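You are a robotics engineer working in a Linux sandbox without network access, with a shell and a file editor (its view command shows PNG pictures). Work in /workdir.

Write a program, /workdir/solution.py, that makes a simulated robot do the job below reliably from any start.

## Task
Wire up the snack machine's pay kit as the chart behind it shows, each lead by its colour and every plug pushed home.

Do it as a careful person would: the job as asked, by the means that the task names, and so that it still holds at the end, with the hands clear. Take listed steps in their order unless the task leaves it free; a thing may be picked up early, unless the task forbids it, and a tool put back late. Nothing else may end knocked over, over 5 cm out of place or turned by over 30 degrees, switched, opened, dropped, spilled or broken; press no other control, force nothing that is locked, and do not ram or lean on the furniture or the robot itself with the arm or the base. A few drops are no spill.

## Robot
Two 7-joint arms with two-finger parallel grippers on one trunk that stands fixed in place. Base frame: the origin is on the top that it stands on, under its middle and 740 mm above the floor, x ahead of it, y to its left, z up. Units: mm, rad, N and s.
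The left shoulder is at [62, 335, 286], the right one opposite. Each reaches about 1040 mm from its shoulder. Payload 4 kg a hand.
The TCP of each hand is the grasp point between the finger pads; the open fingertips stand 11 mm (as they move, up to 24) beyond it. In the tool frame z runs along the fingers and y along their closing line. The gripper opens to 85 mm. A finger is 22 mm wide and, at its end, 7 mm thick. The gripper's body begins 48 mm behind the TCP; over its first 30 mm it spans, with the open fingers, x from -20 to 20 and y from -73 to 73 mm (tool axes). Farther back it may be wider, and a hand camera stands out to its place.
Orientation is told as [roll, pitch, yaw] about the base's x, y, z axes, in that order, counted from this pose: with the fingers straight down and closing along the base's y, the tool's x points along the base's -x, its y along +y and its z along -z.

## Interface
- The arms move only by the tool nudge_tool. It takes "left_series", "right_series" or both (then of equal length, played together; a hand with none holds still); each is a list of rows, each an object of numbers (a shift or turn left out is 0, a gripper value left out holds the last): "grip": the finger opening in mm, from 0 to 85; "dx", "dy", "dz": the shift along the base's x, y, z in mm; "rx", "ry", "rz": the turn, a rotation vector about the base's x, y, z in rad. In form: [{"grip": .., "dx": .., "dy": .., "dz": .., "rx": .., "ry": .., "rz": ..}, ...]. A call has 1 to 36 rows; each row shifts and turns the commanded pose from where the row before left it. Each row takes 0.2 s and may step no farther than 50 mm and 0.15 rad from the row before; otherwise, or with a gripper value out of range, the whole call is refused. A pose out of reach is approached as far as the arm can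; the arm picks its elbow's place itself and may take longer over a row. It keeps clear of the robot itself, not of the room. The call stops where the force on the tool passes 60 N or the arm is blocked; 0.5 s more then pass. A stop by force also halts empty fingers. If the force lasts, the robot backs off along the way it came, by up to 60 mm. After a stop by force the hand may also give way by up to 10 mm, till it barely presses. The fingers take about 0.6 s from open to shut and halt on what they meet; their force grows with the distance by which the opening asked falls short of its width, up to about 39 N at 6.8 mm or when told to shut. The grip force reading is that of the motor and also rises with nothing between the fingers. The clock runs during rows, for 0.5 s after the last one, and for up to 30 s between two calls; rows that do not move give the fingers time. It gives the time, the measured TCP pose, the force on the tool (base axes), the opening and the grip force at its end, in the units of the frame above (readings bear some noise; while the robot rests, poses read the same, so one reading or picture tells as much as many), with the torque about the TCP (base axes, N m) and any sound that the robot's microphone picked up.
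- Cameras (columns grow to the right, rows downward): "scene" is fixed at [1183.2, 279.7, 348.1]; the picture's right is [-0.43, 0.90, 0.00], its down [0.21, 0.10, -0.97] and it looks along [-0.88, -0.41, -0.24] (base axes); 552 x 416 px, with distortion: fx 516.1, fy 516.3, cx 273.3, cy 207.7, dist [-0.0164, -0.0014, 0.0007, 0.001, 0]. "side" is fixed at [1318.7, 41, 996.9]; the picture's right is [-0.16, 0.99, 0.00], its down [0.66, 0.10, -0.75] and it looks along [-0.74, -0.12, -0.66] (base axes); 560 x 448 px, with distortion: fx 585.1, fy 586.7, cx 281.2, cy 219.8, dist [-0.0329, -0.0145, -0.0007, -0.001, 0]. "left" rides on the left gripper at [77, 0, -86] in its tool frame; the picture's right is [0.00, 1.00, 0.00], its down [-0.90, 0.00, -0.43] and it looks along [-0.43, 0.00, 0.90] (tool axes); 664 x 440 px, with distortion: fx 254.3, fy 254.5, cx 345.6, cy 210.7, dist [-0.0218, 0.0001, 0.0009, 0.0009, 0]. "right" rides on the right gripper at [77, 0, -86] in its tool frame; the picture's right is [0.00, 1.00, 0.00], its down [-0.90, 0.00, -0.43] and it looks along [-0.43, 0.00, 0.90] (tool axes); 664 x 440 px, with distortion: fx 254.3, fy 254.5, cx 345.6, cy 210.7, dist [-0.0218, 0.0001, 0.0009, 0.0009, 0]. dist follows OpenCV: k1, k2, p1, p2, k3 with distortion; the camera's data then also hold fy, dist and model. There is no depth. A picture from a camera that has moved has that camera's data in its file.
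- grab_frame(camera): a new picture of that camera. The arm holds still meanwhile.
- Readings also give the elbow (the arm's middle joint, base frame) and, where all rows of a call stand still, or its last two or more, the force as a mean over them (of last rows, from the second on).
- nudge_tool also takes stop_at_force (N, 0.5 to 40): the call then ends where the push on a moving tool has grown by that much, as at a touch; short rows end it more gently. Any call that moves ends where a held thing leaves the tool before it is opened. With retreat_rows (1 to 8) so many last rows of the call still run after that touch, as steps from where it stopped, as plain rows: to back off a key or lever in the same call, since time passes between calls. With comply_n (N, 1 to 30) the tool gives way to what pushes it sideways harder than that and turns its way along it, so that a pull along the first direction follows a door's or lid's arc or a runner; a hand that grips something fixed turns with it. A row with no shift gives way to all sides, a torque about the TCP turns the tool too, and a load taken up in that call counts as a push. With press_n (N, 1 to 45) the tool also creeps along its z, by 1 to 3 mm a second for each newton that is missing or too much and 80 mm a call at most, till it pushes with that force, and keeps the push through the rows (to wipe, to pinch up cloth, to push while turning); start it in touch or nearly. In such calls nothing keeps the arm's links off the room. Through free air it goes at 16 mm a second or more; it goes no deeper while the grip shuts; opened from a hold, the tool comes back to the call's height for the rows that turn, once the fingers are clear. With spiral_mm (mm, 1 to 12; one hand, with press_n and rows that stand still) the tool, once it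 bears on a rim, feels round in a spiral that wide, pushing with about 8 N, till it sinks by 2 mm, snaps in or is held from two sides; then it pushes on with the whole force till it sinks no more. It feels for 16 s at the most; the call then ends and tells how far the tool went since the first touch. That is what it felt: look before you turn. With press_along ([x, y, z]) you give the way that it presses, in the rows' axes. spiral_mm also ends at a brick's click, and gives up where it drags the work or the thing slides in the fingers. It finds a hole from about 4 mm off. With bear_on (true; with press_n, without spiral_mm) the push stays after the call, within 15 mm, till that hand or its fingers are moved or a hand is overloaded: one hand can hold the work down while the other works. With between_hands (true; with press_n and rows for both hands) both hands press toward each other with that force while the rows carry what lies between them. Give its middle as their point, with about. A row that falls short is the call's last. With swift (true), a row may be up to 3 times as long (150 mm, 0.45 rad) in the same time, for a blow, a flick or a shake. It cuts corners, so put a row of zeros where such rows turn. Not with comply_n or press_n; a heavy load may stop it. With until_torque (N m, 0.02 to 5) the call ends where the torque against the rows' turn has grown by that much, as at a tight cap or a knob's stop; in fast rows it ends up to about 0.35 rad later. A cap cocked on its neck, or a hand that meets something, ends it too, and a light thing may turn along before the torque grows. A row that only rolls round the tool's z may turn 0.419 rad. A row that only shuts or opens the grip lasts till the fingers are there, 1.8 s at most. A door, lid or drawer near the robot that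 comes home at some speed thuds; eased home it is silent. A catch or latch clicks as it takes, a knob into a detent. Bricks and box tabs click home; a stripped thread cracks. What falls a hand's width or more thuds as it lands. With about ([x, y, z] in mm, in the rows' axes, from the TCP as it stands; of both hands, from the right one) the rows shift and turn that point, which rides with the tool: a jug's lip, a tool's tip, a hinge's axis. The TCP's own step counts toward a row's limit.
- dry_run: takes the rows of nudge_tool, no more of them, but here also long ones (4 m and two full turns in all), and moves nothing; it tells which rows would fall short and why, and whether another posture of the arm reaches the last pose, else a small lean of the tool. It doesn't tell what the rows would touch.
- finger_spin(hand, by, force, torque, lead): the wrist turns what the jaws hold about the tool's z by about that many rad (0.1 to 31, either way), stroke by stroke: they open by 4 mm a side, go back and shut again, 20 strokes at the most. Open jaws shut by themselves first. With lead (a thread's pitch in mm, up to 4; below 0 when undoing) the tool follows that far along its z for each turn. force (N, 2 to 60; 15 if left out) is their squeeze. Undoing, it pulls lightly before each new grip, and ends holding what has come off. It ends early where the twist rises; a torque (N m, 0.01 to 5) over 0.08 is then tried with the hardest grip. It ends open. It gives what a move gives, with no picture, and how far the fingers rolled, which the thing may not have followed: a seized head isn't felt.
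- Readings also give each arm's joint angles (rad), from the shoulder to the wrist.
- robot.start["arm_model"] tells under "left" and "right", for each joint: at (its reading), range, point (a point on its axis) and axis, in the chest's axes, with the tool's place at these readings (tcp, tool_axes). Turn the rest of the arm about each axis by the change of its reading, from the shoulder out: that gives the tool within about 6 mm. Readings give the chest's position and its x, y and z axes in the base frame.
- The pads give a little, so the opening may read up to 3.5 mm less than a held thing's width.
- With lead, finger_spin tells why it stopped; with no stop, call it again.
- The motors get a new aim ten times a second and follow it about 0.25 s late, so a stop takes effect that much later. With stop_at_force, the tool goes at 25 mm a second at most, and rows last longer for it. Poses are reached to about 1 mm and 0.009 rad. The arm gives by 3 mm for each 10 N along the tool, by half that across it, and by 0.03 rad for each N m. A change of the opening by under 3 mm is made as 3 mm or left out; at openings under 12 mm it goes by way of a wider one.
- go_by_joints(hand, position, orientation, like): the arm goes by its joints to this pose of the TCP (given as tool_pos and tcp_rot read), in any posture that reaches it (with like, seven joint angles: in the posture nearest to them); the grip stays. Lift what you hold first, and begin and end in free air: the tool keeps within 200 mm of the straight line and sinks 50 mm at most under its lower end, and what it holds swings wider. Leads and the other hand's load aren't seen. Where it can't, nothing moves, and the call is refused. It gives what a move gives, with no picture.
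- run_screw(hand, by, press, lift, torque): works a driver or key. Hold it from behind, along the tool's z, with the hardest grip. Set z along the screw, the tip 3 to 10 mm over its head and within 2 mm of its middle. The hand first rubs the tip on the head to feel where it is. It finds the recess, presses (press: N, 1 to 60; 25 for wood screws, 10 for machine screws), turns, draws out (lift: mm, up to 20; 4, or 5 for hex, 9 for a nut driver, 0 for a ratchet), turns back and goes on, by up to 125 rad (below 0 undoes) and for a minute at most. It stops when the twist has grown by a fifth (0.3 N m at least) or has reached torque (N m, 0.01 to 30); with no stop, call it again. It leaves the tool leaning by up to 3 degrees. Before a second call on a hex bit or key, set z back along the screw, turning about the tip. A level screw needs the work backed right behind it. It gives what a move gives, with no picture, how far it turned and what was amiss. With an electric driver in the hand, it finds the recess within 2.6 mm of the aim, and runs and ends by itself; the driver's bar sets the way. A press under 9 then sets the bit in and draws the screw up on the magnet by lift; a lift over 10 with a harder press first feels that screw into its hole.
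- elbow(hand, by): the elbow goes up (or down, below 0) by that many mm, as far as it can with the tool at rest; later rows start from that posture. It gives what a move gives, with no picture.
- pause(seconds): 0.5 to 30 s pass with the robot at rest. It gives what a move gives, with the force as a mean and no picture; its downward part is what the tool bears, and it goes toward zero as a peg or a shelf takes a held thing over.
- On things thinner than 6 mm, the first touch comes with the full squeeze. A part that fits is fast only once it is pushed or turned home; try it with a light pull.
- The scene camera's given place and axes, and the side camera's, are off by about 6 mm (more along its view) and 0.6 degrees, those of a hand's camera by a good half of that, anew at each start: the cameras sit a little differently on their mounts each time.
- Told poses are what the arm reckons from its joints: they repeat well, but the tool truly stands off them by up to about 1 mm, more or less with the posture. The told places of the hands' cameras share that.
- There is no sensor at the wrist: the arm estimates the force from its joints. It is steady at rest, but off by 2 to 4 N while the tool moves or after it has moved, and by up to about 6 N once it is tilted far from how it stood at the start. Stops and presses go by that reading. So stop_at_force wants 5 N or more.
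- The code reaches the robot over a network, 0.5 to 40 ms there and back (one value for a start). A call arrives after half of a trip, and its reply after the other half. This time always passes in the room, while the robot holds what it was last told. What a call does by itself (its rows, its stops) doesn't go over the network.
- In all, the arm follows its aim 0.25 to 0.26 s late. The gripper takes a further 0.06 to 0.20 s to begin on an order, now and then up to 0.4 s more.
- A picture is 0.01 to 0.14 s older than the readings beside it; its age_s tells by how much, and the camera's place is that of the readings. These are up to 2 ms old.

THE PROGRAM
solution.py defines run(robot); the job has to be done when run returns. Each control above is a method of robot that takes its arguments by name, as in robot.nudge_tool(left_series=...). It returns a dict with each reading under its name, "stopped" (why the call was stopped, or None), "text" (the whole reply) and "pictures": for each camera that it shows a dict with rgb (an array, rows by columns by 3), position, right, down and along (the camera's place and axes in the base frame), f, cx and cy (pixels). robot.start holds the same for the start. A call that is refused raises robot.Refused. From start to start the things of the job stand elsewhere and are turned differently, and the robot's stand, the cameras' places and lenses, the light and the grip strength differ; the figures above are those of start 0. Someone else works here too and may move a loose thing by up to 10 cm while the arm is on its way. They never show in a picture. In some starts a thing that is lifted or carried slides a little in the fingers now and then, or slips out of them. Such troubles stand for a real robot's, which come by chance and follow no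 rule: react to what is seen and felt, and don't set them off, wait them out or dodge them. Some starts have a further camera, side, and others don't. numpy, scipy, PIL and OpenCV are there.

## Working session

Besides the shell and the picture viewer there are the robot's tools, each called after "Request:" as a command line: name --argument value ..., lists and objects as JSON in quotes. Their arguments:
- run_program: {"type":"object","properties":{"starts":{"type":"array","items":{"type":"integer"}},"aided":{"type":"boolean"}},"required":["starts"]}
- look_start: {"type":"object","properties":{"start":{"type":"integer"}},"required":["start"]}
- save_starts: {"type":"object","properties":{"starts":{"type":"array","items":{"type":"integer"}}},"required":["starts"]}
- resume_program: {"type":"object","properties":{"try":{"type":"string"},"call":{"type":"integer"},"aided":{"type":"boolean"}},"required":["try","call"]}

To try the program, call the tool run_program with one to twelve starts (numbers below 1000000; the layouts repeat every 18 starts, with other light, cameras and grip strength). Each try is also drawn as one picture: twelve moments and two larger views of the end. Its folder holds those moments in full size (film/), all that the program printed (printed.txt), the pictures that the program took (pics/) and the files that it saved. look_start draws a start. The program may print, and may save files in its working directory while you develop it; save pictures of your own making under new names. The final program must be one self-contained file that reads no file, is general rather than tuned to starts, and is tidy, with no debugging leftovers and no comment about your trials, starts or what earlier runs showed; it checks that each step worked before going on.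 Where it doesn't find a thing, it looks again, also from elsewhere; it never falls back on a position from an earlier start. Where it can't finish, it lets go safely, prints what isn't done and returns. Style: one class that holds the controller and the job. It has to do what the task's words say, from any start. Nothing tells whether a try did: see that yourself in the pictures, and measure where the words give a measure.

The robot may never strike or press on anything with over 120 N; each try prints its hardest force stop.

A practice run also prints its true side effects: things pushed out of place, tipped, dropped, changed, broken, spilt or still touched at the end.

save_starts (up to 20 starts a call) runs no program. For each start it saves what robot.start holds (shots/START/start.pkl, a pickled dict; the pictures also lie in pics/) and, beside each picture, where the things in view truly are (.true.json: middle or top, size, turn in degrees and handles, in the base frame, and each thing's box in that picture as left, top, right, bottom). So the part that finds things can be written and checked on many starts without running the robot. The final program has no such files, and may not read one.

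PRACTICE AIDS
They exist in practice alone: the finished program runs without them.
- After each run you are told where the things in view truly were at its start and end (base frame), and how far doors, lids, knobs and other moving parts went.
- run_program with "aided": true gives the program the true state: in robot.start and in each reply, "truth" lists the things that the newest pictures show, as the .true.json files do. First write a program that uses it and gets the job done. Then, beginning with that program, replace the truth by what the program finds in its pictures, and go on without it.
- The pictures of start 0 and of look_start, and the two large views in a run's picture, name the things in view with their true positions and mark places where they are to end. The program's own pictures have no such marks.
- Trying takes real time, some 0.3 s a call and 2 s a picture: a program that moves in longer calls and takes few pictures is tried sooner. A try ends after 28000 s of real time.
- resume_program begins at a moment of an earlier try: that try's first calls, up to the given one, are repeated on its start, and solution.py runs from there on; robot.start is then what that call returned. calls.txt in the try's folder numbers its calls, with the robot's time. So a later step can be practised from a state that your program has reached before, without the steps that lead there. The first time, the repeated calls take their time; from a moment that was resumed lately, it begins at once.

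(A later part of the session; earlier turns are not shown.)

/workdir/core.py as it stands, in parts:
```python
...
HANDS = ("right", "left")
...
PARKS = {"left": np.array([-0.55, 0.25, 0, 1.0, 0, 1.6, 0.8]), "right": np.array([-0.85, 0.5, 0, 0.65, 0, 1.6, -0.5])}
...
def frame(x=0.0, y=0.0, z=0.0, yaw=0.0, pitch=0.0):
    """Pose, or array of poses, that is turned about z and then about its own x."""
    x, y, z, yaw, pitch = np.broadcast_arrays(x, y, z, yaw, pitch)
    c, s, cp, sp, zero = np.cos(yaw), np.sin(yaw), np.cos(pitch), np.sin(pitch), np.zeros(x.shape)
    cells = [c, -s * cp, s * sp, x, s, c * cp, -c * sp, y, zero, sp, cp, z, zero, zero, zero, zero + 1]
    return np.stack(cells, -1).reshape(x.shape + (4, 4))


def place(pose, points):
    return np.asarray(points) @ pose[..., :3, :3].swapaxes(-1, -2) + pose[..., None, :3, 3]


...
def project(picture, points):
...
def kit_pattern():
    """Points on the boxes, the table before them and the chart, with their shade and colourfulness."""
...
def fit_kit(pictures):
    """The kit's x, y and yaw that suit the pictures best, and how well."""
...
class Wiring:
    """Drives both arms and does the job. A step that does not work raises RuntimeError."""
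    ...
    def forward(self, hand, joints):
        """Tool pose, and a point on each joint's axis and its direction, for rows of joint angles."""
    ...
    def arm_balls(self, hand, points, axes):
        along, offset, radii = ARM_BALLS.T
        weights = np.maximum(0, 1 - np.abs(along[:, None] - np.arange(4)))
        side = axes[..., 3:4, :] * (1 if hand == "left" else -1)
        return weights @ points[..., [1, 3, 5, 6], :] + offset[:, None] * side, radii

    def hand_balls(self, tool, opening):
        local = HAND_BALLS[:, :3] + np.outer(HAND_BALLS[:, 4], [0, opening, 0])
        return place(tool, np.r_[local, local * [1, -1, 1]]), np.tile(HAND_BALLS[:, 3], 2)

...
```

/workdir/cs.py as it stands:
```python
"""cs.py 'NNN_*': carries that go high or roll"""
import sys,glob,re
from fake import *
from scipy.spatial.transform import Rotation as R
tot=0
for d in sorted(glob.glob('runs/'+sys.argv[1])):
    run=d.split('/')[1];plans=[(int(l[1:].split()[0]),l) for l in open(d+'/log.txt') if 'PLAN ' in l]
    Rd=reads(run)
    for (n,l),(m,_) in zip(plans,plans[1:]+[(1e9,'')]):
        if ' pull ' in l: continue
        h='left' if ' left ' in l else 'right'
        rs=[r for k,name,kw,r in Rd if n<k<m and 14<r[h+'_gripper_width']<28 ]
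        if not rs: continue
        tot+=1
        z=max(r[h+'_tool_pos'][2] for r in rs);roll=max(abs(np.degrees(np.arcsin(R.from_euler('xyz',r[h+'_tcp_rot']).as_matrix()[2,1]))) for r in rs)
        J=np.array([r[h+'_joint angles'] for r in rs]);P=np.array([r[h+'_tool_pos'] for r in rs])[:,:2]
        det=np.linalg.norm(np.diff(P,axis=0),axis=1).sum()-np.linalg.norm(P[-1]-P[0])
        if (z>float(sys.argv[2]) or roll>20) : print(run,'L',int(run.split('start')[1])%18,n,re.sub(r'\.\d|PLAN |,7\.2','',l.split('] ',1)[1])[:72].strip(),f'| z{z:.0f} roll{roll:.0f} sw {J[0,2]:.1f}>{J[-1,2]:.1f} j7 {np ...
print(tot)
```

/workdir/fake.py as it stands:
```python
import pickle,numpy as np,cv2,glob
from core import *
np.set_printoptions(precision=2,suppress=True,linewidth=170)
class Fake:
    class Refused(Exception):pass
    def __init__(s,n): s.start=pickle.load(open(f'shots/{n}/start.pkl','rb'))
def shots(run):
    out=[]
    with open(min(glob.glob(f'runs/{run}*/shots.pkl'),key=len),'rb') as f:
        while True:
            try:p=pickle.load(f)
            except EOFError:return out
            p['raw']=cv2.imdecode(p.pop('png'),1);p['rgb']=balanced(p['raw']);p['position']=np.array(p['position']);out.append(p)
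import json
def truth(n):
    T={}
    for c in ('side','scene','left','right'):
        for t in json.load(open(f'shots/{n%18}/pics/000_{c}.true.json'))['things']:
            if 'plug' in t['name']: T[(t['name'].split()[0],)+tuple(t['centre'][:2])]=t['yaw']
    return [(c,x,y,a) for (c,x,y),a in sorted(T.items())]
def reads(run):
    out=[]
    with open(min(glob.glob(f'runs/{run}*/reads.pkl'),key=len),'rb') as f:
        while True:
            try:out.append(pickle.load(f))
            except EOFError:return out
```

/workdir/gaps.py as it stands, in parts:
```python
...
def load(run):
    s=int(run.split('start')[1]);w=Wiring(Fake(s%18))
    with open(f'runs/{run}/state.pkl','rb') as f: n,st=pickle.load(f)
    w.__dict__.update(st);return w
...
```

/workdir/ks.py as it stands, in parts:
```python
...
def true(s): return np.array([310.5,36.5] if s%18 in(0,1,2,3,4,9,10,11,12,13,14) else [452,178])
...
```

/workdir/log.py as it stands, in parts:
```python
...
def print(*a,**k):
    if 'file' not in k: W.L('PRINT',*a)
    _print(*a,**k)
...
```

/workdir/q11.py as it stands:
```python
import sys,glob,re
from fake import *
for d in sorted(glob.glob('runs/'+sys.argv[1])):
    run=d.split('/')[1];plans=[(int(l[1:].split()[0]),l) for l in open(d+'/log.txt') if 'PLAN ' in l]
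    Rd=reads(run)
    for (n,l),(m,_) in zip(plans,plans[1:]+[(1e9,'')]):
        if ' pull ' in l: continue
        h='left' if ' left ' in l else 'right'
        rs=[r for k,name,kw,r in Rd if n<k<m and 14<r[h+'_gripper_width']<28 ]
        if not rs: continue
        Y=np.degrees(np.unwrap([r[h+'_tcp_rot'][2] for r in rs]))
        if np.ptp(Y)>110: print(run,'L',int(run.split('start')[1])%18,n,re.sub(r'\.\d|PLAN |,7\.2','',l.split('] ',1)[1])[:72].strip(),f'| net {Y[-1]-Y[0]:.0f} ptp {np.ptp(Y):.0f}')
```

Request:
run_program --starts '[270,273,274,279,280,283,284,271,272,281,275,286]'

```text
start 270: the program ran to its end; ended at 622 s after 342 calls; force stops 0; side effects: none; picture: runs/046_start270/film.png
truly, at the start (base frame, mm): red lead middle [354.0, -280.0, 5.0]; red plug middle [245.0, -209.0, 8.0], turned 25.0 degrees; red plug middle [372.0, -150.0, 8.0], turned 24.0 degrees; yellow lead middle [345.0, -260.0, 3.0]; yellow plug middle [154.0, -187.0, 8.0], turned 28.0 degrees; yellow plug middle [410.0, -59.0, 8.0], turned 23.0 degrees; green lead middle [631.0, -60.0, 3.0]; green plug middle [580.0, 63.0, 8.0], turned 53.0 degrees; green plug middle [501.0, -52.0, 8.0], turned 55.0 degrees; blue lead middle [529.0, -24.0, 3.0]; blue plug middle [526.0, 181.0, 8.0], turned 44.0 degrees; blue plug middle [324.0, -14.0, 8.0], turned 42.0 degrees
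truly, at the end (base frame, mm): red lead middle [303.0, -145.0, 19.0]; red plug middle [186.0, -108.0, 40.0], turned 45.0 degrees; red plug middle [268.0, -27.0, 40.0], turned 46.0 degrees; yellow lead middle [333.0, -150.0, 14.0]; yellow plug middle [100.0, -192.0, 40.0], turned 45.0 degrees; yellow plug middle [373.0, 80.0, 40.0], turned 45.0 degrees; green lead middle [452.0, 13.0, 25.0]; green plug middle [454.0, 162.0, 40.0], turned 45.0 degrees; green plug middle [302.0, 10.0, 40.0], turned 46.0 degrees; blue lead middle [523.0, 25.0, 13.0]; blue plug middle [540.0, 245.0, 40.0], turned 45.0 degrees; blue plug middle [339.0, 44.0, 40.0], turned 45.0 degrees
All eight plugs are home.

start 273: the program ran to its end; ended at 650 s after 358 calls; force stops 0; side effects: none; picture: runs/046_start273/film.png
truly, at the start (base frame, mm): red lead middle [264.0, -213.0, 3.0]; red plug middle [139.0, -176.0, 8.0], turned 41.0 degrees; red plug middle [244.0, -84.0, 8.0], turned 41.0 degrees; yellow lead middle [476.0, -218.0, -5.0]; yellow plug middle [272.0, -197.0, 8.0], turned 41.0 degrees; yellow plug middle [482.0, -12.0, 8.0], turned 41.0 degrees; green lead middle [503.0, -27.0, 3.0]; green plug middle [449.0, 93.0, 8.0], turned 56.0 degrees; green plug middle [371.0, -23.0, 8.0], turned 56.0 degrees; blue lead middle [617.0, -65.0, -3.0]; blue plug middle [595.0, 140.0, 8.0], turned 48.0 degrees; blue plug middle [412.0, -72.0, 8.0], turned 55.0 degrees
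truly, at the end (base frame, mm): red lead middle [304.0, -145.0, 19.0]; red plug middle [186.0, -108.0, 40.0], turned 45.0 degrees; red plug middle [268.0, -27.0, 40.0], turned 46.0 degrees; yellow lead middle [334.0, -150.0, 13.0]; yellow plug middle [100.0, -192.0, 40.0], turned 45.0 degrees; yellow plug middle [372.0, 80.0, 40.0], turned 45.0 degrees; green lead middle [451.0, 14.0, 19.0]; green plug middle [454.0, 162.0, 40.0], turned 45.0 degrees; green plug middle [302.0, 10.0, 40.0], turned 46.0 degrees; blue lead middle [549.0, 45.0, 15.0]; blue plug middle [540.0, 245.0, 40.0], turned 45.0 degrees; blue plug middle [339.0, 43.0, 41.0], turned 46.0 degrees
All eight plugs are home.

start 274: the program ran to its end; ended at 566 s after 323 calls; force stops 0; side effects: none; picture: runs/046_start274/film.png
truly, at the start (base frame, mm): red lead middle [287.0, -226.0, 3.0]; red plug middle [164.0, -182.0, 8.0], turned 38.0 degrees; red plug middle [275.0, -96.0, 8.0], turned 38.0 degrees; yellow lead middle [438.0, -279.0, -8.0]; yellow plug middle [234.0, -300.0, 8.0], turned 53.0 degrees; yellow plug middle [404.0, -77.0, 8.0], turned 53.0 degrees; green lead middle [569.0, -31.0, 3.0]; green plug middle [569.0, 101.0, 8.0], turned 32.0 degrees; green plug middle [451.0, 26.0, 8.0], turned 32.0 degrees; blue lead middle [592.0, -32.0, 3.0]; blue plug middle [616.0, 172.0, 8.0], turned 36.0 degrees; blue plug middle [390.0, 6.0, 8.0], turned 36.0 degrees
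truly, at the end (base frame, mm): red lead middle [304.0, -145.0, 19.0]; red plug middle [186.0, -108.0, 40.0], turned 45.0 degrees; red plug middle [268.0, -27.0, 40.0], turned 46.0 degrees; yellow lead middle [330.0, -154.0, 15.0]; yellow plug middle [100.0, -192.0, 40.0], turned 45.0 degrees; yellow plug middle [373.0, 80.0, 40.0], turned 45.0 degrees; green lead middle [452.0, 13.0, 25.0]; green plug middle [454.0, 162.0, 40.0], turned 45.0 degrees; green plug middle [302.0, 10.0, 40.0], turned 46.0 degrees; blue lead middle [546.0, 41.0, 13.0]; blue plug middle [540.0, 245.0, 40.0], turned 45.0 degrees; blue plug middle [338.0, 43.0, 40.0], turned 45.0 degrees
All eight plugs are home.

start 279: the program ran to its end; ended at 601 s after 319 calls; force stops 0; side effects: none; picture: runs/046_start279/film.png
truly, at the start (base frame, mm): red lead middle [364.0, -152.0, 3.0]; red plug middle [240.0, -194.0, 8.0], turned 76.0 degrees; red plug middle [273.0, -58.0, 8.0], turned 76.0 degrees; yellow lead middle [332.0, -218.0, 3.0]; yellow plug middle [127.0, -237.0, 8.0], turned 53.0 degrees; yellow plug middle [297.0, -15.0, 8.0], turned 53.0 degrees; green lead middle [527.0, -10.0, 4.0]; green plug middle [447.0, 87.0, 8.0], turned 71.0 degrees; green plug middle [392.0, -41.0, 8.0], turned 76.0 degrees; blue lead middle [628.0, -65.0, -4.0]; blue plug middle [666.0, 139.0, 8.0], turned 32.0 degrees; blue plug middle [436.0, -15.0, 8.0], turned 28.0 degrees
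truly, at the end (base frame, mm): red lead middle [304.0, -144.0, 19.0]; red plug middle [186.0, -108.0, 40.0], turned 45.0 degrees; red plug middle [268.0, -27.0, 40.0], turned 46.0 degrees; yellow lead middle [326.0, -158.0, 14.0]; yellow plug middle [100.0, -192.0, 40.0], turned 45.0 degrees; yellow plug middle [373.0, 80.0, 40.0], turned 45.0 degrees; green lead middle [445.0, 8.0, 23.0]; green plug middle [454.0, 162.0, 40.0], turned 45.0 degrees; green plug middle [302.0, 10.0, 40.0], turned 46.0 degrees; blue lead middle [558.0, 55.0, 14.0]; blue plug middle [540.0, 245.0, 40.0], turned 45.0 degrees; blue plug middle [339.0, 44.0, 40.0], turned 45.0 degrees
All eight plugs are home.

start 280: the program ran to its end; ended at 714 s after 385 calls; force stops 0; side effects: none; picture: runs/046_start280/film.png
truly, at the start (base frame, mm): red lead middle [250.0, -191.0, 3.0]; red plug middle [130.0, -138.0, 8.0], turned 34.0 degrees; red plug middle [247.0, -60.0, 8.0], turned 34.0 degrees; yellow lead middle [392.0, -249.0, 3.0]; yellow plug middle [189.0, -284.0, 8.0], turned 57.0 degrees; yellow plug middle [341.0, -49.0, 8.0], turned 57.0 degrees; green lead middle [584.0, -93.0, 3.0]; green plug middle [518.0, 21.0, 8.0], turned 62.0 degrees; green plug middle [453.0, -103.0, 8.0], turned 62.0 degrees; blue lead middle [576.0, -32.0, 3.0]; blue plug middle [640.0, 163.0, 8.0], turned 22.0 degrees; blue plug middle [381.0, 57.0, 8.0], turned 22.0 degrees
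truly, at the end (base frame, mm): red lead middle [304.0, -145.0, 19.0]; red plug middle [186.0, -108.0, 40.0], turned 45.0 degrees; red plug middle [268.0, -27.0, 40.0], turned 46.0 degrees; yellow lead middle [331.0, -154.0, 15.0]; yellow plug middle [100.0, -192.0, 40.0], turned 45.0 degrees; yellow plug middle [372.0, 80.0, 40.0], turned 45.0 degrees; green lead middle [454.0, 16.0, 20.0]; green plug middle [454.0, 162.0, 40.0], turned 45.0 degrees; green plug middle [302.0, 10.0, 40.0], turned 46.0 degrees; blue lead middle [505.0, 33.0, 14.0]; blue plug middle [540.0, 245.0, 40.0], turned 45.0 degrees; blue plug middle [338.0, 43.0, 40.0], turned 44.0 degrees
Setback: the kit was not found.
Setback: the kit was not found.
All eight plugs are home.

start 283: the program ran to its end; ended at 609 s after 328 calls; force stops 0; side effects: none; picture: runs/046_start283/film.png
truly, at the start (base frame, mm): red lead middle [371.0, -269.0, 5.0]; red plug middle [260.0, -196.0, 8.0], turned 25.0 degrees; red plug middle [389.0, -141.0, 8.0], turned 26.0 degrees; yellow lead middle [363.0, -219.0, 3.0]; yellow plug middle [163.0, -252.0, 8.0], turned 56.0 degrees; yellow plug middle [317.0, -18.0, 8.0], turned 56.0 degrees; green lead middle [530.0, 14.0, 3.0]; green plug middle [516.0, 146.0, 8.0], turned 38.0 degrees; green plug middle [406.0, 59.0, 8.0], turned 38.0 degrees; blue lead middle [614.0, -28.0, 3.0]; blue plug middle [579.0, 174.0, 8.0], turned 53.0 degrees; blue plug middle [410.0, -50.0, 8.0], turned 53.0 degrees
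truly, at the end (base frame, mm): red lead middle [303.0, -145.0, 18.0]; red plug middle [186.0, -109.0, 39.0], turned 45.0 degrees; red plug middle [268.0, -27.0, 40.0], turned 45.0 degrees; yellow lead middle [330.0, -155.0, 14.0]; yellow plug middle [100.0, -192.0, 40.0], turned 45.0 degrees; yellow plug middle [372.0, 80.0, 40.0], turned 45.0 degrees; green lead middle [451.0, 12.0, 24.0]; green plug middle [454.0, 162.0, 40.0], turned 45.0 degrees; green plug middle [302.0, 10.0, 40.0], turned 45.0 degrees; blue lead middle [548.0, 44.0, 13.0]; blue plug middle [540.0, 245.0, 40.0], turned 45.0 degrees; blue plug middle [339.0, 44.0, 40.0], turned 45.0 degrees
All eight plugs are home.

start 284: the program ran to its end; ended at 603 s after 331 calls; force stops 0; side effects: none; picture: runs/046_start284/film.png
truly, at the start (base frame, mm): red lead middle [387.0, -112.0, 3.0]; red plug middle [257.0, -107.0, 8.0], turned 56.0 degrees; red plug middle [336.0, 8.0, 8.0], turned 56.0 degrees; yellow lead middle [405.0, -275.0, -2.0]; yellow plug middle [199.0, -265.0, 8.0], turned 45.0 degrees; yellow plug middle [399.0, -68.0, 8.0], turned 45.0 degrees; green lead middle [648.0, -19.0, 4.0]; green plug middle [562.0, 84.0, 8.0], turned 71.0 degrees; green plug middle [520.0, -50.0, 8.0], turned 71.0 degrees; blue lead middle [625.0, 3.0, 3.0]; blue plug middle [627.0, 205.0, 8.0], turned 42.0 degrees; blue plug middle [418.0, 18.0, 8.0], turned 42.0 degrees
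truly, at the end (base frame, mm): red lead middle [303.0, -145.0, 19.0]; red plug middle [186.0, -109.0, 40.0], turned 45.0 degrees; red plug middle [268.0, -27.0, 40.0], turned 45.0 degrees; yellow lead middle [329.0, -154.0, 13.0]; yellow plug middle [100.0, -192.0, 40.0], turned 45.0 degrees; yellow plug middle [373.0, 80.0, 40.0], turned 45.0 degrees; green lead middle [457.0, 21.0, 21.0]; green plug middle [454.0, 162.0, 40.0], turned 46.0 degrees; green plug middle [302.0, 9.0, 40.0], turned 45.0 degrees; blue lead middle [486.0, 14.0, 17.0]; blue plug middle [540.0, 245.0, 40.0], turned 45.0 degrees; blue plug middle [338.0, 43.0, 40.0], turned 45.0 degrees
All eight plugs are home.

start 271: the program ran to its end; ended at 594 s after 328 calls; force stops 0; side effects: none; picture: runs/046_start271/film.png
truly, at the start (base frame, mm): red lead middle [297.0, -283.0, 3.0]; red plug middle [183.0, -219.0, 8.0], turned 28.0 degrees; red plug middle [307.0, -153.0, 8.0], turned 28.0 degrees; yellow lead middle [339.0, -294.0, 3.0]; yellow plug middle [135.0, -267.0, 8.0], turned 40.0 degrees; yellow plug middle [350.0, -88.0, 8.0], turned 40.0 degrees; green lead middle [596.0, -33.0, 4.0]; green plug middle [572.0, 98.0, 8.0], turned 40.0 degrees; green plug middle [470.0, 3.0, 8.0], turned 42.0 degrees; blue lead middle [620.0, 1.0, 3.0]; blue plug middle [582.0, 210.0, 8.0], turned 53.0 degrees; blue plug middle [423.0, -25.0, 8.0], turned 51.0 degrees
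truly, at the end (base frame, mm): red lead middle [303.0, -146.0, 19.0]; red plug middle [186.0, -108.0, 40.0], turned 45.0 degrees; red plug middle [268.0, -27.0, 40.0], turned 45.0 degrees; yellow lead middle [333.0, -152.0, 15.0]; yellow plug middle [100.0, -192.0, 40.0], turned 45.0 degrees; yellow plug middle [372.0, 80.0, 40.0], turned 45.0 degrees; green lead middle [454.0, 16.0, 20.0]; green plug middle [454.0, 162.0, 40.0], turned 45.0 degrees; green plug middle [302.0, 10.0, 40.0], turned 45.0 degrees; blue lead middle [499.0, 28.0, 13.0]; blue plug middle [540.0, 245.0, 40.0], turned 45.0 degrees; blue plug middle [338.0, 43.0, 40.0], turned 44.0 degrees
All eight plugs are home.

start 272: the program ran to its end; ended at 580 s after 316 calls; force stops 0; side effects: none; picture: runs/046_start272/film.png
truly, at the start (base frame, mm): red lead middle [292.0, -195.0, 3.0]; red plug middle [171.0, -147.0, 8.0], turned 36.0 degrees; red plug middle [285.0, -65.0, 8.0], turned 36.0 degrees; yellow lead middle [315.0, -258.0, 3.0]; yellow plug middle [112.0, -220.0, 8.0], turned 37.0 degrees; yellow plug middle [336.0, -53.0, 8.0], turned 37.0 degrees; green lead middle [563.0, 22.0, 3.0]; green plug middle [536.0, 151.0, 8.0], turned 44.0 degrees; green plug middle [435.0, 54.0, 8.0], turned 44.0 degrees; blue lead middle [582.0, -54.0, 3.0]; blue plug middle [652.0, 139.0, 8.0], turned 23.0 degrees; blue plug middle [394.0, 29.0, 8.0], turned 23.0 degrees
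truly, at the end (base frame, mm): red lead middle [303.0, -146.0, 19.0]; red plug middle [186.0, -108.0, 40.0], turned 45.0 degrees; red plug middle [267.0, -27.0, 40.0], turned 45.0 degrees; yellow lead middle [326.0, -158.0, 14.0]; yellow plug middle [100.0, -192.0, 40.0], turned 45.0 degrees; yellow plug middle [372.0, 80.0, 40.0], turned 45.0 degrees; green lead middle [451.0, 12.0, 23.0]; green plug middle [454.0, 162.0, 40.0], turned 45.0 degrees; green plug middle [302.0, 10.0, 40.0], turned 45.0 degrees; blue lead middle [544.0, 39.0, 13.0]; blue plug middle [540.0, 245.0, 39.0], turned 45.0 degrees; blue plug middle [339.0, 44.0, 40.0], turned 45.0 degrees
All eight plugs are home.

start 281: the program ran to its end; ended at 648 s after 355 calls; force stops 0; side effects: none; picture: runs/046_start281/film.png
truly, at the start (base frame, mm): red lead middle [315.0, -220.0, 3.0]; red plug middle [185.0, -210.0, 8.0], turned 53.0 degrees; red plug middle [269.0, -98.0, 8.0], turned 53.0 degrees; yellow lead middle [304.0, -276.0, 3.0]; yellow plug middle [104.0, -224.0, 8.0], turned 33.0 degrees; yellow plug middle [340.0, -72.0, 8.0], turned 33.0 degrees; green lead middle [468.0, 2.0, 3.0]; green plug middle [412.0, 120.0, 8.0], turned 56.0 degrees; green plug middle [334.0, 3.0, 8.0], turned 56.0 degrees; blue lead middle [646.0, -61.0, -6.0]; blue plug middle [617.0, 140.0, 8.0], turned 51.0 degrees; blue plug middle [442.0, -78.0, 8.0], turned 51.0 degrees
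truly, at the end (base frame, mm): red lead middle [303.0, -145.0, 19.0]; red plug middle [186.0, -108.0, 40.0], turned 45.0 degrees; red plug middle [268.0, -27.0, 40.0], turned 45.0 degrees; yellow lead middle [330.0, -153.0, 14.0]; yellow plug middle [100.0, -192.0, 41.0], turned 45.0 degrees; yellow plug middle [373.0, 80.0, 40.0], turned 46.0 degrees; green lead middle [452.0, 15.0, 19.0]; green plug middle [454.0, 162.0, 40.0], turned 45.0 degrees; green plug middle [302.0, 10.0, 40.0], turned 45.0 degrees; blue lead middle [550.0, 46.0, 14.0]; blue plug middle [540.0, 245.0, 40.0], turned 45.0 degrees; blue plug middle [339.0, 44.0, 40.0], turned 45.0 degrees
All eight plugs are home.

start 275: the program ran to its end; ended at 842 s after 447 calls; force stops 0; side effects: none; picture: runs/046_start275/film.png
truly, at the start (base frame, mm): red lead middle [451.0, -57.0, 3.0]; red plug middle [325.0, -88.0, 8.0], turned 71.0 degrees; red plug middle [369.0, 44.0, 8.0], turned 71.0 degrees; yellow lead middle [595.0, -122.0, -8.0]; yellow plug middle [391.0, -167.0, 8.0], turned 58.0 degrees; yellow plug middle [546.0, 76.0, 8.0], turned 62.0 degrees; green lead middle [766.0, 103.0, 4.0]; green plug middle [701.0, 218.0, 8.0], turned 62.0 degrees; green plug middle [634.0, 95.0, 8.0], turned 61.0 degrees; blue lead middle [652.0, 123.0, 3.0]; blue plug middle [656.0, 328.0, 8.0], turned 42.0 degrees; blue plug middle [448.0, 140.0, 8.0], turned 42.0 degrees
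truly, at the end (base frame, mm): red lead middle [446.0, -3.0, 19.0]; red plug middle [328.0, 33.0, 40.0], turned 46.0 degrees; red plug middle [409.0, 114.0, 40.0], turned 46.0 degrees; yellow lead middle [475.0, -8.0, 14.0]; yellow plug middle [242.0, -50.0, 40.0], turned 46.0 degrees; yellow plug middle [514.0, 222.0, 40.0], turned 45.0 degrees; green lead middle [592.0, 153.0, 23.0]; green plug middle [595.0, 303.0, 40.0], turned 45.0 degrees; green plug middle [443.0, 151.0, 40.0], turned 45.0 degrees; blue lead middle [657.0, 163.0, 13.0]; blue plug middle [681.0, 386.0, 40.0], turned 45.0 degrees; blue plug middle [480.0, 185.0, 40.0], turned 45.0 degrees
Setback: the green plug is no longer where it was seen.
All eight plugs are home.

start 286: the program ran to its end; ended at 782 s after 441 calls; force stops 0; side effects: none; picture: runs/046_start286/film.png
truly, at the start (base frame, mm): red lead middle [555.0, -81.0, 4.0]; red plug middle [460.0, 10.0, 8.0], turned 14.0 degrees; red plug middle [597.0, 43.0, 8.0], turned 14.0 degrees; yellow lead middle [534.0, -161.0, -4.0]; yellow plug middle [328.0, -155.0, 8.0], turned 46.0 degrees; yellow plug middle [524.0, 44.0, 8.0], turned 45.0 degrees; green lead middle [703.0, 120.0, 3.0]; green plug middle [704.0, 252.0, 8.0], turned 32.0 degrees; green plug middle [585.0, 179.0, 8.0], turned 32.0 degrees; blue lead middle [776.0, 127.0, 3.0]; blue plug middle [772.0, 332.0, 8.0], turned 44.0 degrees; blue plug middle [571.0, 137.0, 8.0], turned 44.0 degrees
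truly, at the end (base frame, mm): red lead middle [445.0, -4.0, 20.0]; red plug middle [328.0, 33.0, 40.0], turned 45.0 degrees; red plug middle [409.0, 114.0, 40.0], turned 45.0 degrees; yellow lead middle [471.0, -13.0, 14.0]; yellow plug middle [242.0, -50.0, 40.0], turned 45.0 degrees; yellow plug middle [514.0, 222.0, 40.0], turned 46.0 degrees; green lead middle [592.0, 154.0, 20.0]; green plug middle [595.0, 303.0, 40.0], turned 45.0 degrees; green plug middle [443.0, 151.0, 40.0], turned 45.0 degrees; blue lead middle [681.0, 178.0, 13.0]; blue plug middle [681.0, 386.0, 40.0], turned 45.0 degrees; blue plug middle [480.0, 185.0, 40.0], turned 45.0 degrees
Setback: the left arm met something: stopped in row 4 (left hand): the held thing left the tool; the commanded pose is now the measured one.
Setback: the yellow plug did not go home.
All eight plugs are home.
```

```bash
cd /workdir && grep -c LEANT runs/046_*/log.txt | cut -d: -f2 | tr '\n' ' '; python3 cs.py '046_*' 150; python3 q11.py '046_*'; head -12 runs/046_start280/log.txt | cut -c1-150; cat > q12.py <<'EOF'
import sys
from fake import *
run=sys.argv[1];N=int(sys.argv[2]);true=np.array(eval(sys.argv[3]))
ims=[]
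pts,exp=kit_pattern()
for p in shots(run):
    if p['n']>N: break
    if p['cam'] in HANDS:
        b=p['rgb'][int(p['cy'])+25:];b[b.max(2)<75]=np.nan
    f,q=fit_kit([p]);print(p['n'],p['cam'],f[:2].round(),np.degrees(f[2]).round(1),round(q,2))
    im=np.ascontiguousarray(p['raw'][...,::-1])
    for k,c in ((frame(true[0],true[1],0,np.radians(true[2])),(0,255,0)),(frame(f[0],f[1],0,f[2]),(255,0,255))):
        for u in project(p,place(k,pts)): cv2.circle(im,tuple(int(v) for v in u),1,c,-1)
    if p['cam'] in HANDS: im=np.ascontiguousarray(im[::-1,::-1])
    im=cv2.resize(im,(498,330));cv2.putText(im,f"{p['n']} {q:.2f}",(5,20),0,.7,(255,0,255),2);ims.append(im)
ims=ims[:9]
while len(ims)%3: ims.append(ims[0]*0)
cv2.imwrite('v/s.png',np.vstack([np.hstack(ims[i:i+3]) for i in range(0,len(ims),3)]))
EOF
python3 q12.py 046_start280 60 '(310.5,36.5,45)'
```

```text
0 0 0 0 0 0 0 0 0 0 0 0 128
[9 t22] kit [  65.13 -195.41   36.03]
[22 t51] PRINT Setback: the kit was not found.
[25 t55] kit [  78.97 -189.5    35.67]
[37 t84] PRINT Setback: the kit was not found.
[40 t89] kit [326.    55.5   44.79]
[43 t98] kit [302.98  44.63  44.28]
[50 t113] cal left [ 2.66 -2.41 -4.99]
[60 t136] cal right [ 1.39 -1.35  3.7 ]
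[74 t170] kit [313.    35.31  45.24]
[83 t190] survey 2 r(-249.9,7.7,7.2,-10)q0.69 r(-111.8,-21.1,7.2,-11)q0.76 y(-312.1,-139.1,7.2,12)q0.84 y(-38.0,-81.3,7.2,13)q0.79 g(3.3,-198.2,7.2,17
[83 t190] PLAN yellow (-312.1,-139.1,7.2,12) -> -310 relocate right [30  0  4  3] m33 spot(-180.0,-65.0,7.2,-0) h0.0/0.0  6s
[105 t234] survey 2 r(-250.2,7.8,7.2,-10)q0.67 r(-111.9,-21.6,7.2,-11)q0.76 y(-179.5,-61.3,7.2,-9)q0.79 y(-38.1,-81.7,7.2,13)q0.79 g(2.9,-198.5,7.2,18
8 scene [322.  51.] 44.4 0.84
9 side [395. 420.] 34.7 0.58
14 right [312.  49.] 46.5 0.63
17 right [  91. -258.] 304.6 0.53
20 right [308.  55.] 45.5 0.59
22 right [ 168. -285.] 315.1 0.51
24 scene [322.  51.] 44.4 0.84
25 side [ 130. -379.] 356.9 0.55
29 right [310.  36.] 45.8 0.64
32 right [  92. -255.] 304.6 0.53
35 right [308.  51.] 46.3 0.61
37 right [ 299. -165.] 293.7 0.49
39 scene [322.  51.] 44.4 0.84
40 side [359. 397.] 35.8 0.57
43 right [303.  45.] 44.3 0.72
48 left [347. -28.] 59.2 0.47
50 left [387. -52.] 66.9 0.5
56 right [330.  -5.] 29.6 0.41
58 right [312.  36.] 44.2 0.43
60 right [ 228. -129.] 12.5 0.39
```

View /workdir/v/s.png

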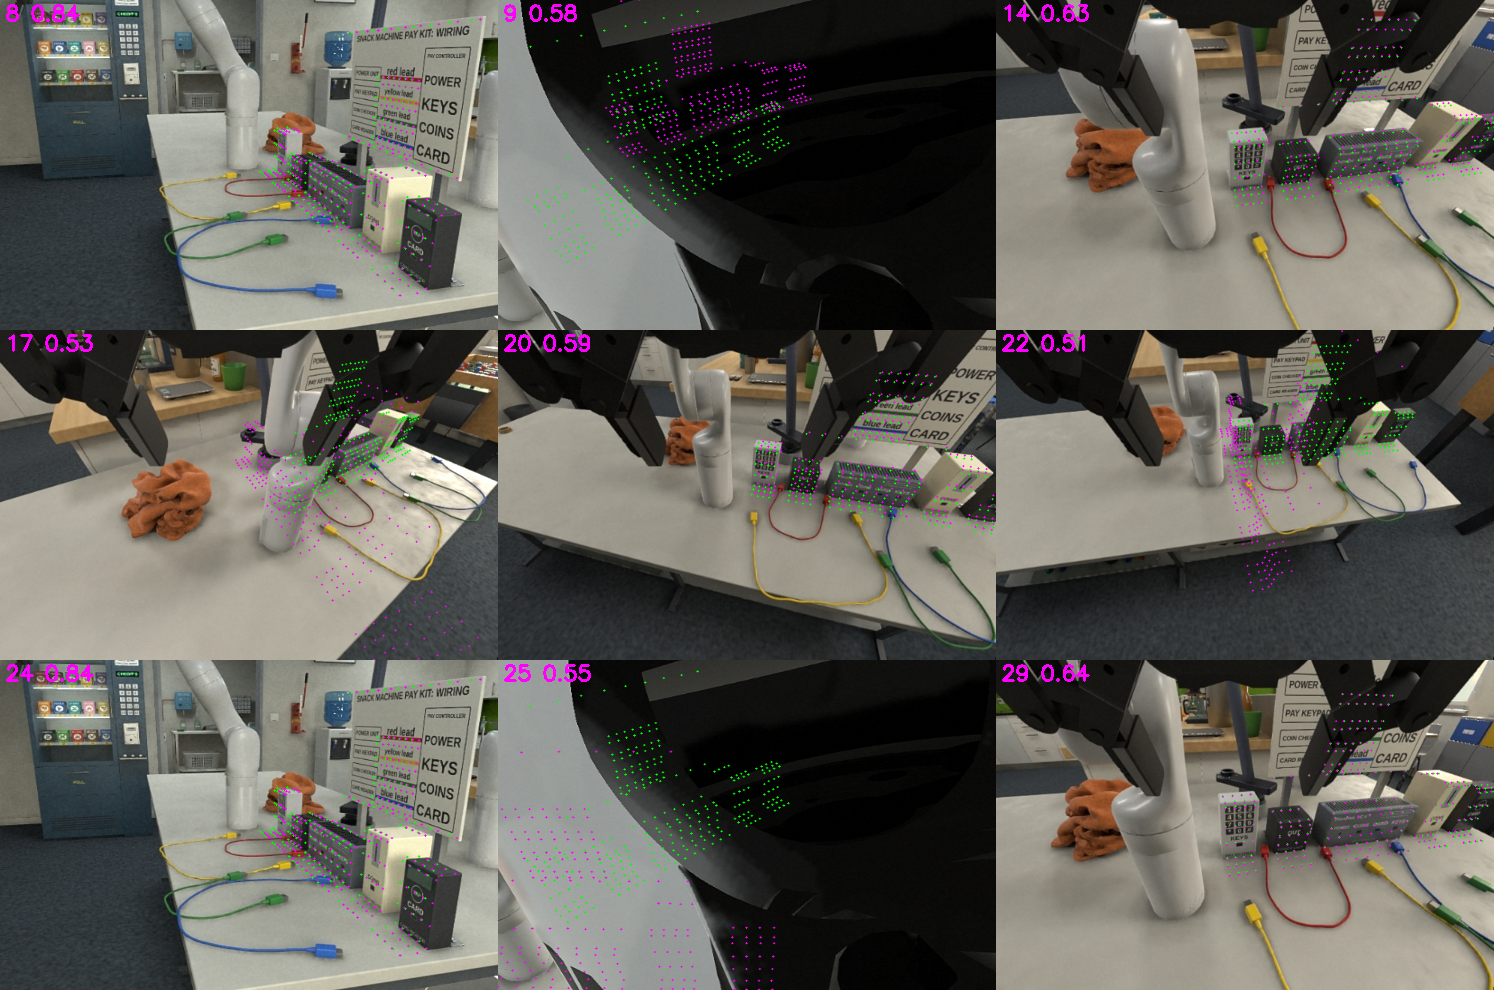

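```bash
cd /workdir && cat > q13.py <<'EOF'
from fake import *
import os
w=Wiring(Fake(0));rows=[]
for d in sorted(glob.glob('runs/04[0-9]_*')):
    run=d.split('/')[1];S=[]
    with open(d+'/shots.pkl','rb') as f:
        for i in range(2): S.append(pickle.load(f))
    for p in S:
        if p['cam'] in HANDS: continue
        pos=np.array(p['position']);g=[]
        for h in HANDS:
            T,pt,ax=w.forward(h,np.array(p['read'][h+'_joint angles']))
            c,r=(np.concatenate(x) for x in zip(w.arm_balls(h,pt,ax),w.hand_balls(T,85)))
            g.append((np.linalg.norm(c-pos,axis=1)-r).min())
        rows.append((min(g),run,p['cam'],pos.round().tolist()))
rows.sort()
for r in rows[:14]: print(round(r[0]),*r[1:])
for cam in ('scene','side'):
    P=np.array([r[3] for r in rows if r[2]==cam]);print(cam,len(P),P.min(0),P.max(0))
for h in HANDS: print(h,w.forward(h,PARKS[h])[0][:3,3])
EOF
python3 q13.py
```

```text
-31 041_start120 side [362.0, -706.0, 772.0]
-19 041_start110 scene [394.0, -736.0, 763.0]
-16 046_start280 side [411.0, -796.0, 668.0]
1 045_start263 side [420.0, -842.0, 620.0]
3 046_start274 scene [424.0, -810.0, 637.0]
18 043_start177 side [281.0, -591.0, 660.0]
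19 045_start256 side [350.0, -748.0, 717.0]
45 046_start286 side [428.0, -656.0, 635.0]
45 040_start123 side [268.0, -601.0, 637.0]
49 045_start265 side [340.0, -810.0, 633.0]
50 043_start125 side [335.0, -625.0, 646.0]
55 043_start143 side [408.0, -618.0, 689.0]
65 040_start107 side [368.0, -653.0, 618.0]
66 046_start271 side [329.0, -827.0, 622.0]
scene 72 [ 119. -884.  321.] [1611.  608. 1472.]
side 72 [  -48. -1704.   601.] [2115.  652. 1528.]
right [ 461.66 -785.1   497.59]
left [479.68 585.55 496.25]
```

```bash
cd /workdir && ls runs/046_start280/pics | head; cat runs/046_start280/pics/000_side.json 2>/dev/null | head -c 600; python3 - <<'EOF'
import pickle
s=pickle.load(open('/workdir/shots/0/start.pkl','rb'));print(s['pictures']['scene'].keys());print([k for k in s])
EOF
ls shots | tr '\n' ' '
```

```text
000_left.json
000_left.png
000_right.json
000_right.png
000_scene.json
000_scene.png
000_side.json
000_side.png
010_scene.json
010_scene.png
{"position": [410.6, -795.7, 667.8], "right": [0.9986, -0.0526, 0.0], "down": [-0.0304, -0.5777, -0.8156], "along": [0.0429, 0.8145, -0.5785], "f": 499.7, "cx": 281.2, "cy": 219.8, "fy": 501.1, "dist": [-0.0329, -0.0145, -0.0007, -0.001, 0], "model": "radial", "age_s": 0.017}dict_keys(['position', 'right', 'down', 'along', 'f', 'cx', 'cy', 'fy', 'dist', 'model', 'age_s', 'rgb'])
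['stopped', 'text', 'time', 'left_tool_pos', 'left_tcp_rot', 'left_contact_force', 'left_moment', 'left_gripper_width', 'left_finger_force', 'left_joint angles', 'left_elbow', 'right_tool_pos', 'right_tcp_rot', 'right_contact_force', 'right_moment', 'right_gripper_width', 'right_finger_force', 'right_joint angles', 'right_elbow', 'chest position', 'chest axes', 'pictures', 'arm_model']
0 1 10 11 12 13 14 15 16 17 2 3 4 5 500 501 502 503 504 505 506 507 508 509 510 511 512 513 514 515 516 517 518 519 6 7 8 9 
```

```bash
cd /workdir && wc -l core.py && diff core.py core_046.py && grep -n "def " core.py
```

```text
1457 core.py
83:def frame(x=0.0, y=0.0, z=0.0, yaw=0.0, pitch=0.0):
91:def place(pose, points):
95:def relative(origin, pose):
99:def yaw_of(pose):
103:def apart(a, b):
108:def lattice(*axes):
112:def lying(rows):
118:def tool_down(tilt):
124:def grasp_pose(tilt, turn, back, height):
130:def standoff(tilt):
135:def lead_curve(start, end, length):
146:def crossed(ends, others):
151:def hindrance(before, after, other):
166:def order_costs(harms):
174:def foreign(leads, colour):
178:def lead_within(plug, leads, back, front, half_width, half_width_aloft):
184:def covered(plug, leads):
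189:def straying(swings, others):
194:def rows_of(offset, turn, count):
198:def turn_between(pose, goal):
202:def project(picture, points):
215:def behind_hand(picture, points):
223:def sample(image, pixels):
228:def balanced(rgb):
236:def tint(rgb, colour):
242:def coloured(rgb, colour, purity=0.27):
246:def climb(score, start, span, rounds=4, steps=5):
255:def trend(xs, ys, span):
262:def likeness(values, expected):
272:def edge_contrast(image, pixels, normals, width=1.0):
279:def plug_outline(picture, pose):
307:def fit_plug(picture, image, poses, start, span, rounds=4):
317:        def contrast(rows):
325:def sighting(picture, image, start, span):
335:def kit_pattern():
348:def fit_kit(pictures):
354:    def scorer(blur):
357:        def score(rows):
369:def fit_socket(picture, kit, socket, span):
380:    def score(rows):
390:    def __init__(self, robot):
413:    def arm_model(self, hand):
424:    def forward(self, hand, joints):
434:    def inverse(self, hand, poses, joints, keep_swing=False, rounds=14):
447:    def postures(self, hand, poses, swings):
460:    def arm_balls(self, hand, points, axes):
466:    def hand_balls(self, tool, opening):
470:    def kit_distance(self, points):
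475:    def room_gap(self, centres, radii):
481:    def table_gap(centres, radii):
485:    def ball_gap(centres, radii, others, other_radii):
490:    def clearance(self, hand, joints, idle, opening, held=None):
511:    def reach(self, hand, stages, opening=NARROW, like=np.nan):
542:    def route(self, hand, start, goal, idle, opening, held):
544:        def gaps(joints):
547:        def free(a, b, margin):
583:    def joints(self, hand):
586:    def opening(self, hand):
589:    def force(self, hand):
592:    def tool(self, hand):
597:    def command(self, control, **arguments):
604:    def expect_free(self, hand):
608:    def nudge(self, hand, rows, **options):
611:    def grip(self, hand, opening):
615:    def shift(self, hand, offset, turn=(0, 0, 0), **options):
619:    def move(self, hand, goal, within=None, **options):
628:    def swing(self, hand, joints):
640:    def travel(self, hand, goal):
658:    def make_room(self, hand, goal):
667:    def take_turn(self, hand):
671:    def park(self):
677:    def look(self, camera):
686:    def look_at(self, hand, point, yaw, distance, tilt=5):
701:    def look_at_kit(self, hand, x, y, z=0, turn=0, distance=310, tilt=5):
705:    def set_kit(self, x, y, yaw, doubt=0):
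711:    def home(self, socket):
715:    def find_kit(self):
732:    def read_chart(self, pictures):
747:    def find_sockets(self):
766:    def fit_camera(self, hand, picture):
779:        def contrast(rows, width):
786:    def calibrate(self, hand):
798:    def find_leads(self, pictures):
810:    def find_plugs(self, picture, colours=COLOURS):
840:    def trace_cable(self, plug):
855:    def sockets_for(self, colour):
858:    def pair_up(self, sightings):
877:    def survey(self, anew=False):
895:    def sight_seated(self, picture):
908:    def check_seated(self):
922:    def reach_plugs(self, hand, plugs, grips, like, *offsets):
929:    def reach_table(self, hand, plugs, grips, like=np.nan):
932:    def reach_socket(self, hand, socket, like=np.nan):
937:    def settle_room(self):
944:    def other_plugs(self, plug):
948:    def meets_plug(self, tools, plugs):
954:    def reach_loose(self, hand, plug, grips, like=np.nan):
959:    def carry_cost(self, hand, above, entries):
964:    def lie(self, plug, pose=None):
974:    def harm_done(self, plug, poses):
980:    def harm_suffered(self, plug, poses):
986:    def harms(self):
990:    def passes(self, plug, poses):
996:    def crowding(self, plug, poses, room):
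1002:    def spots_for(self, socket):
1014:    def plan_direct(self, plug):
1027:    def plan_by_table(self, plug, aside=False):
1072:    def plan_pull(self, plug):
1107:    def best_of(self, plug, plans):
1118:    def plan_onward(self, plug):
1132:    def choose(self):
1154:    def plug_in_hand(self, hand, picture, colour):
1164:    def approach(self, hand, joints):
1169:    def close_on(self, hand, goal, widths, opening=0):
1178:    def flatten(self, hand):
1184:    def sight_again(self, plug, picture):
1195:    def way_up(self, hand, plug, grip, leads):
1207:    def pick(self, plan):
1234:    def expect_plug(self, hand):
1238:    def carry(self, hand, way):
1243:    def hold_at(self, hand, pose, **options):
1246:    def let_go(self, hand):
1251:    def lay_down(self, hand, spot):
1257:    def expect_no_lead(self, picture, socket):
1266:    def aim(self, hand, socket, distance):
1283:    def press(self, hand, goal, force, idle):
1292:    def push(self, hand, goal):
1303:    def insert(self, plan):
1324:    def plug_in(self, plan):
1329:    def mend(self, plan):
1343:    def relocate(self, plan):
1350:    def pull(self, plan):
1360:    def put_back(self, plan):
1370:    def recover(self, plan):
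1383:    def prepare(self):
1400:    def next_plan(self, setbacks):
1415:    def attempt(self, plan):
1426:    def wire(self):
1442:    def run(self):
1456:def run(robot):
```

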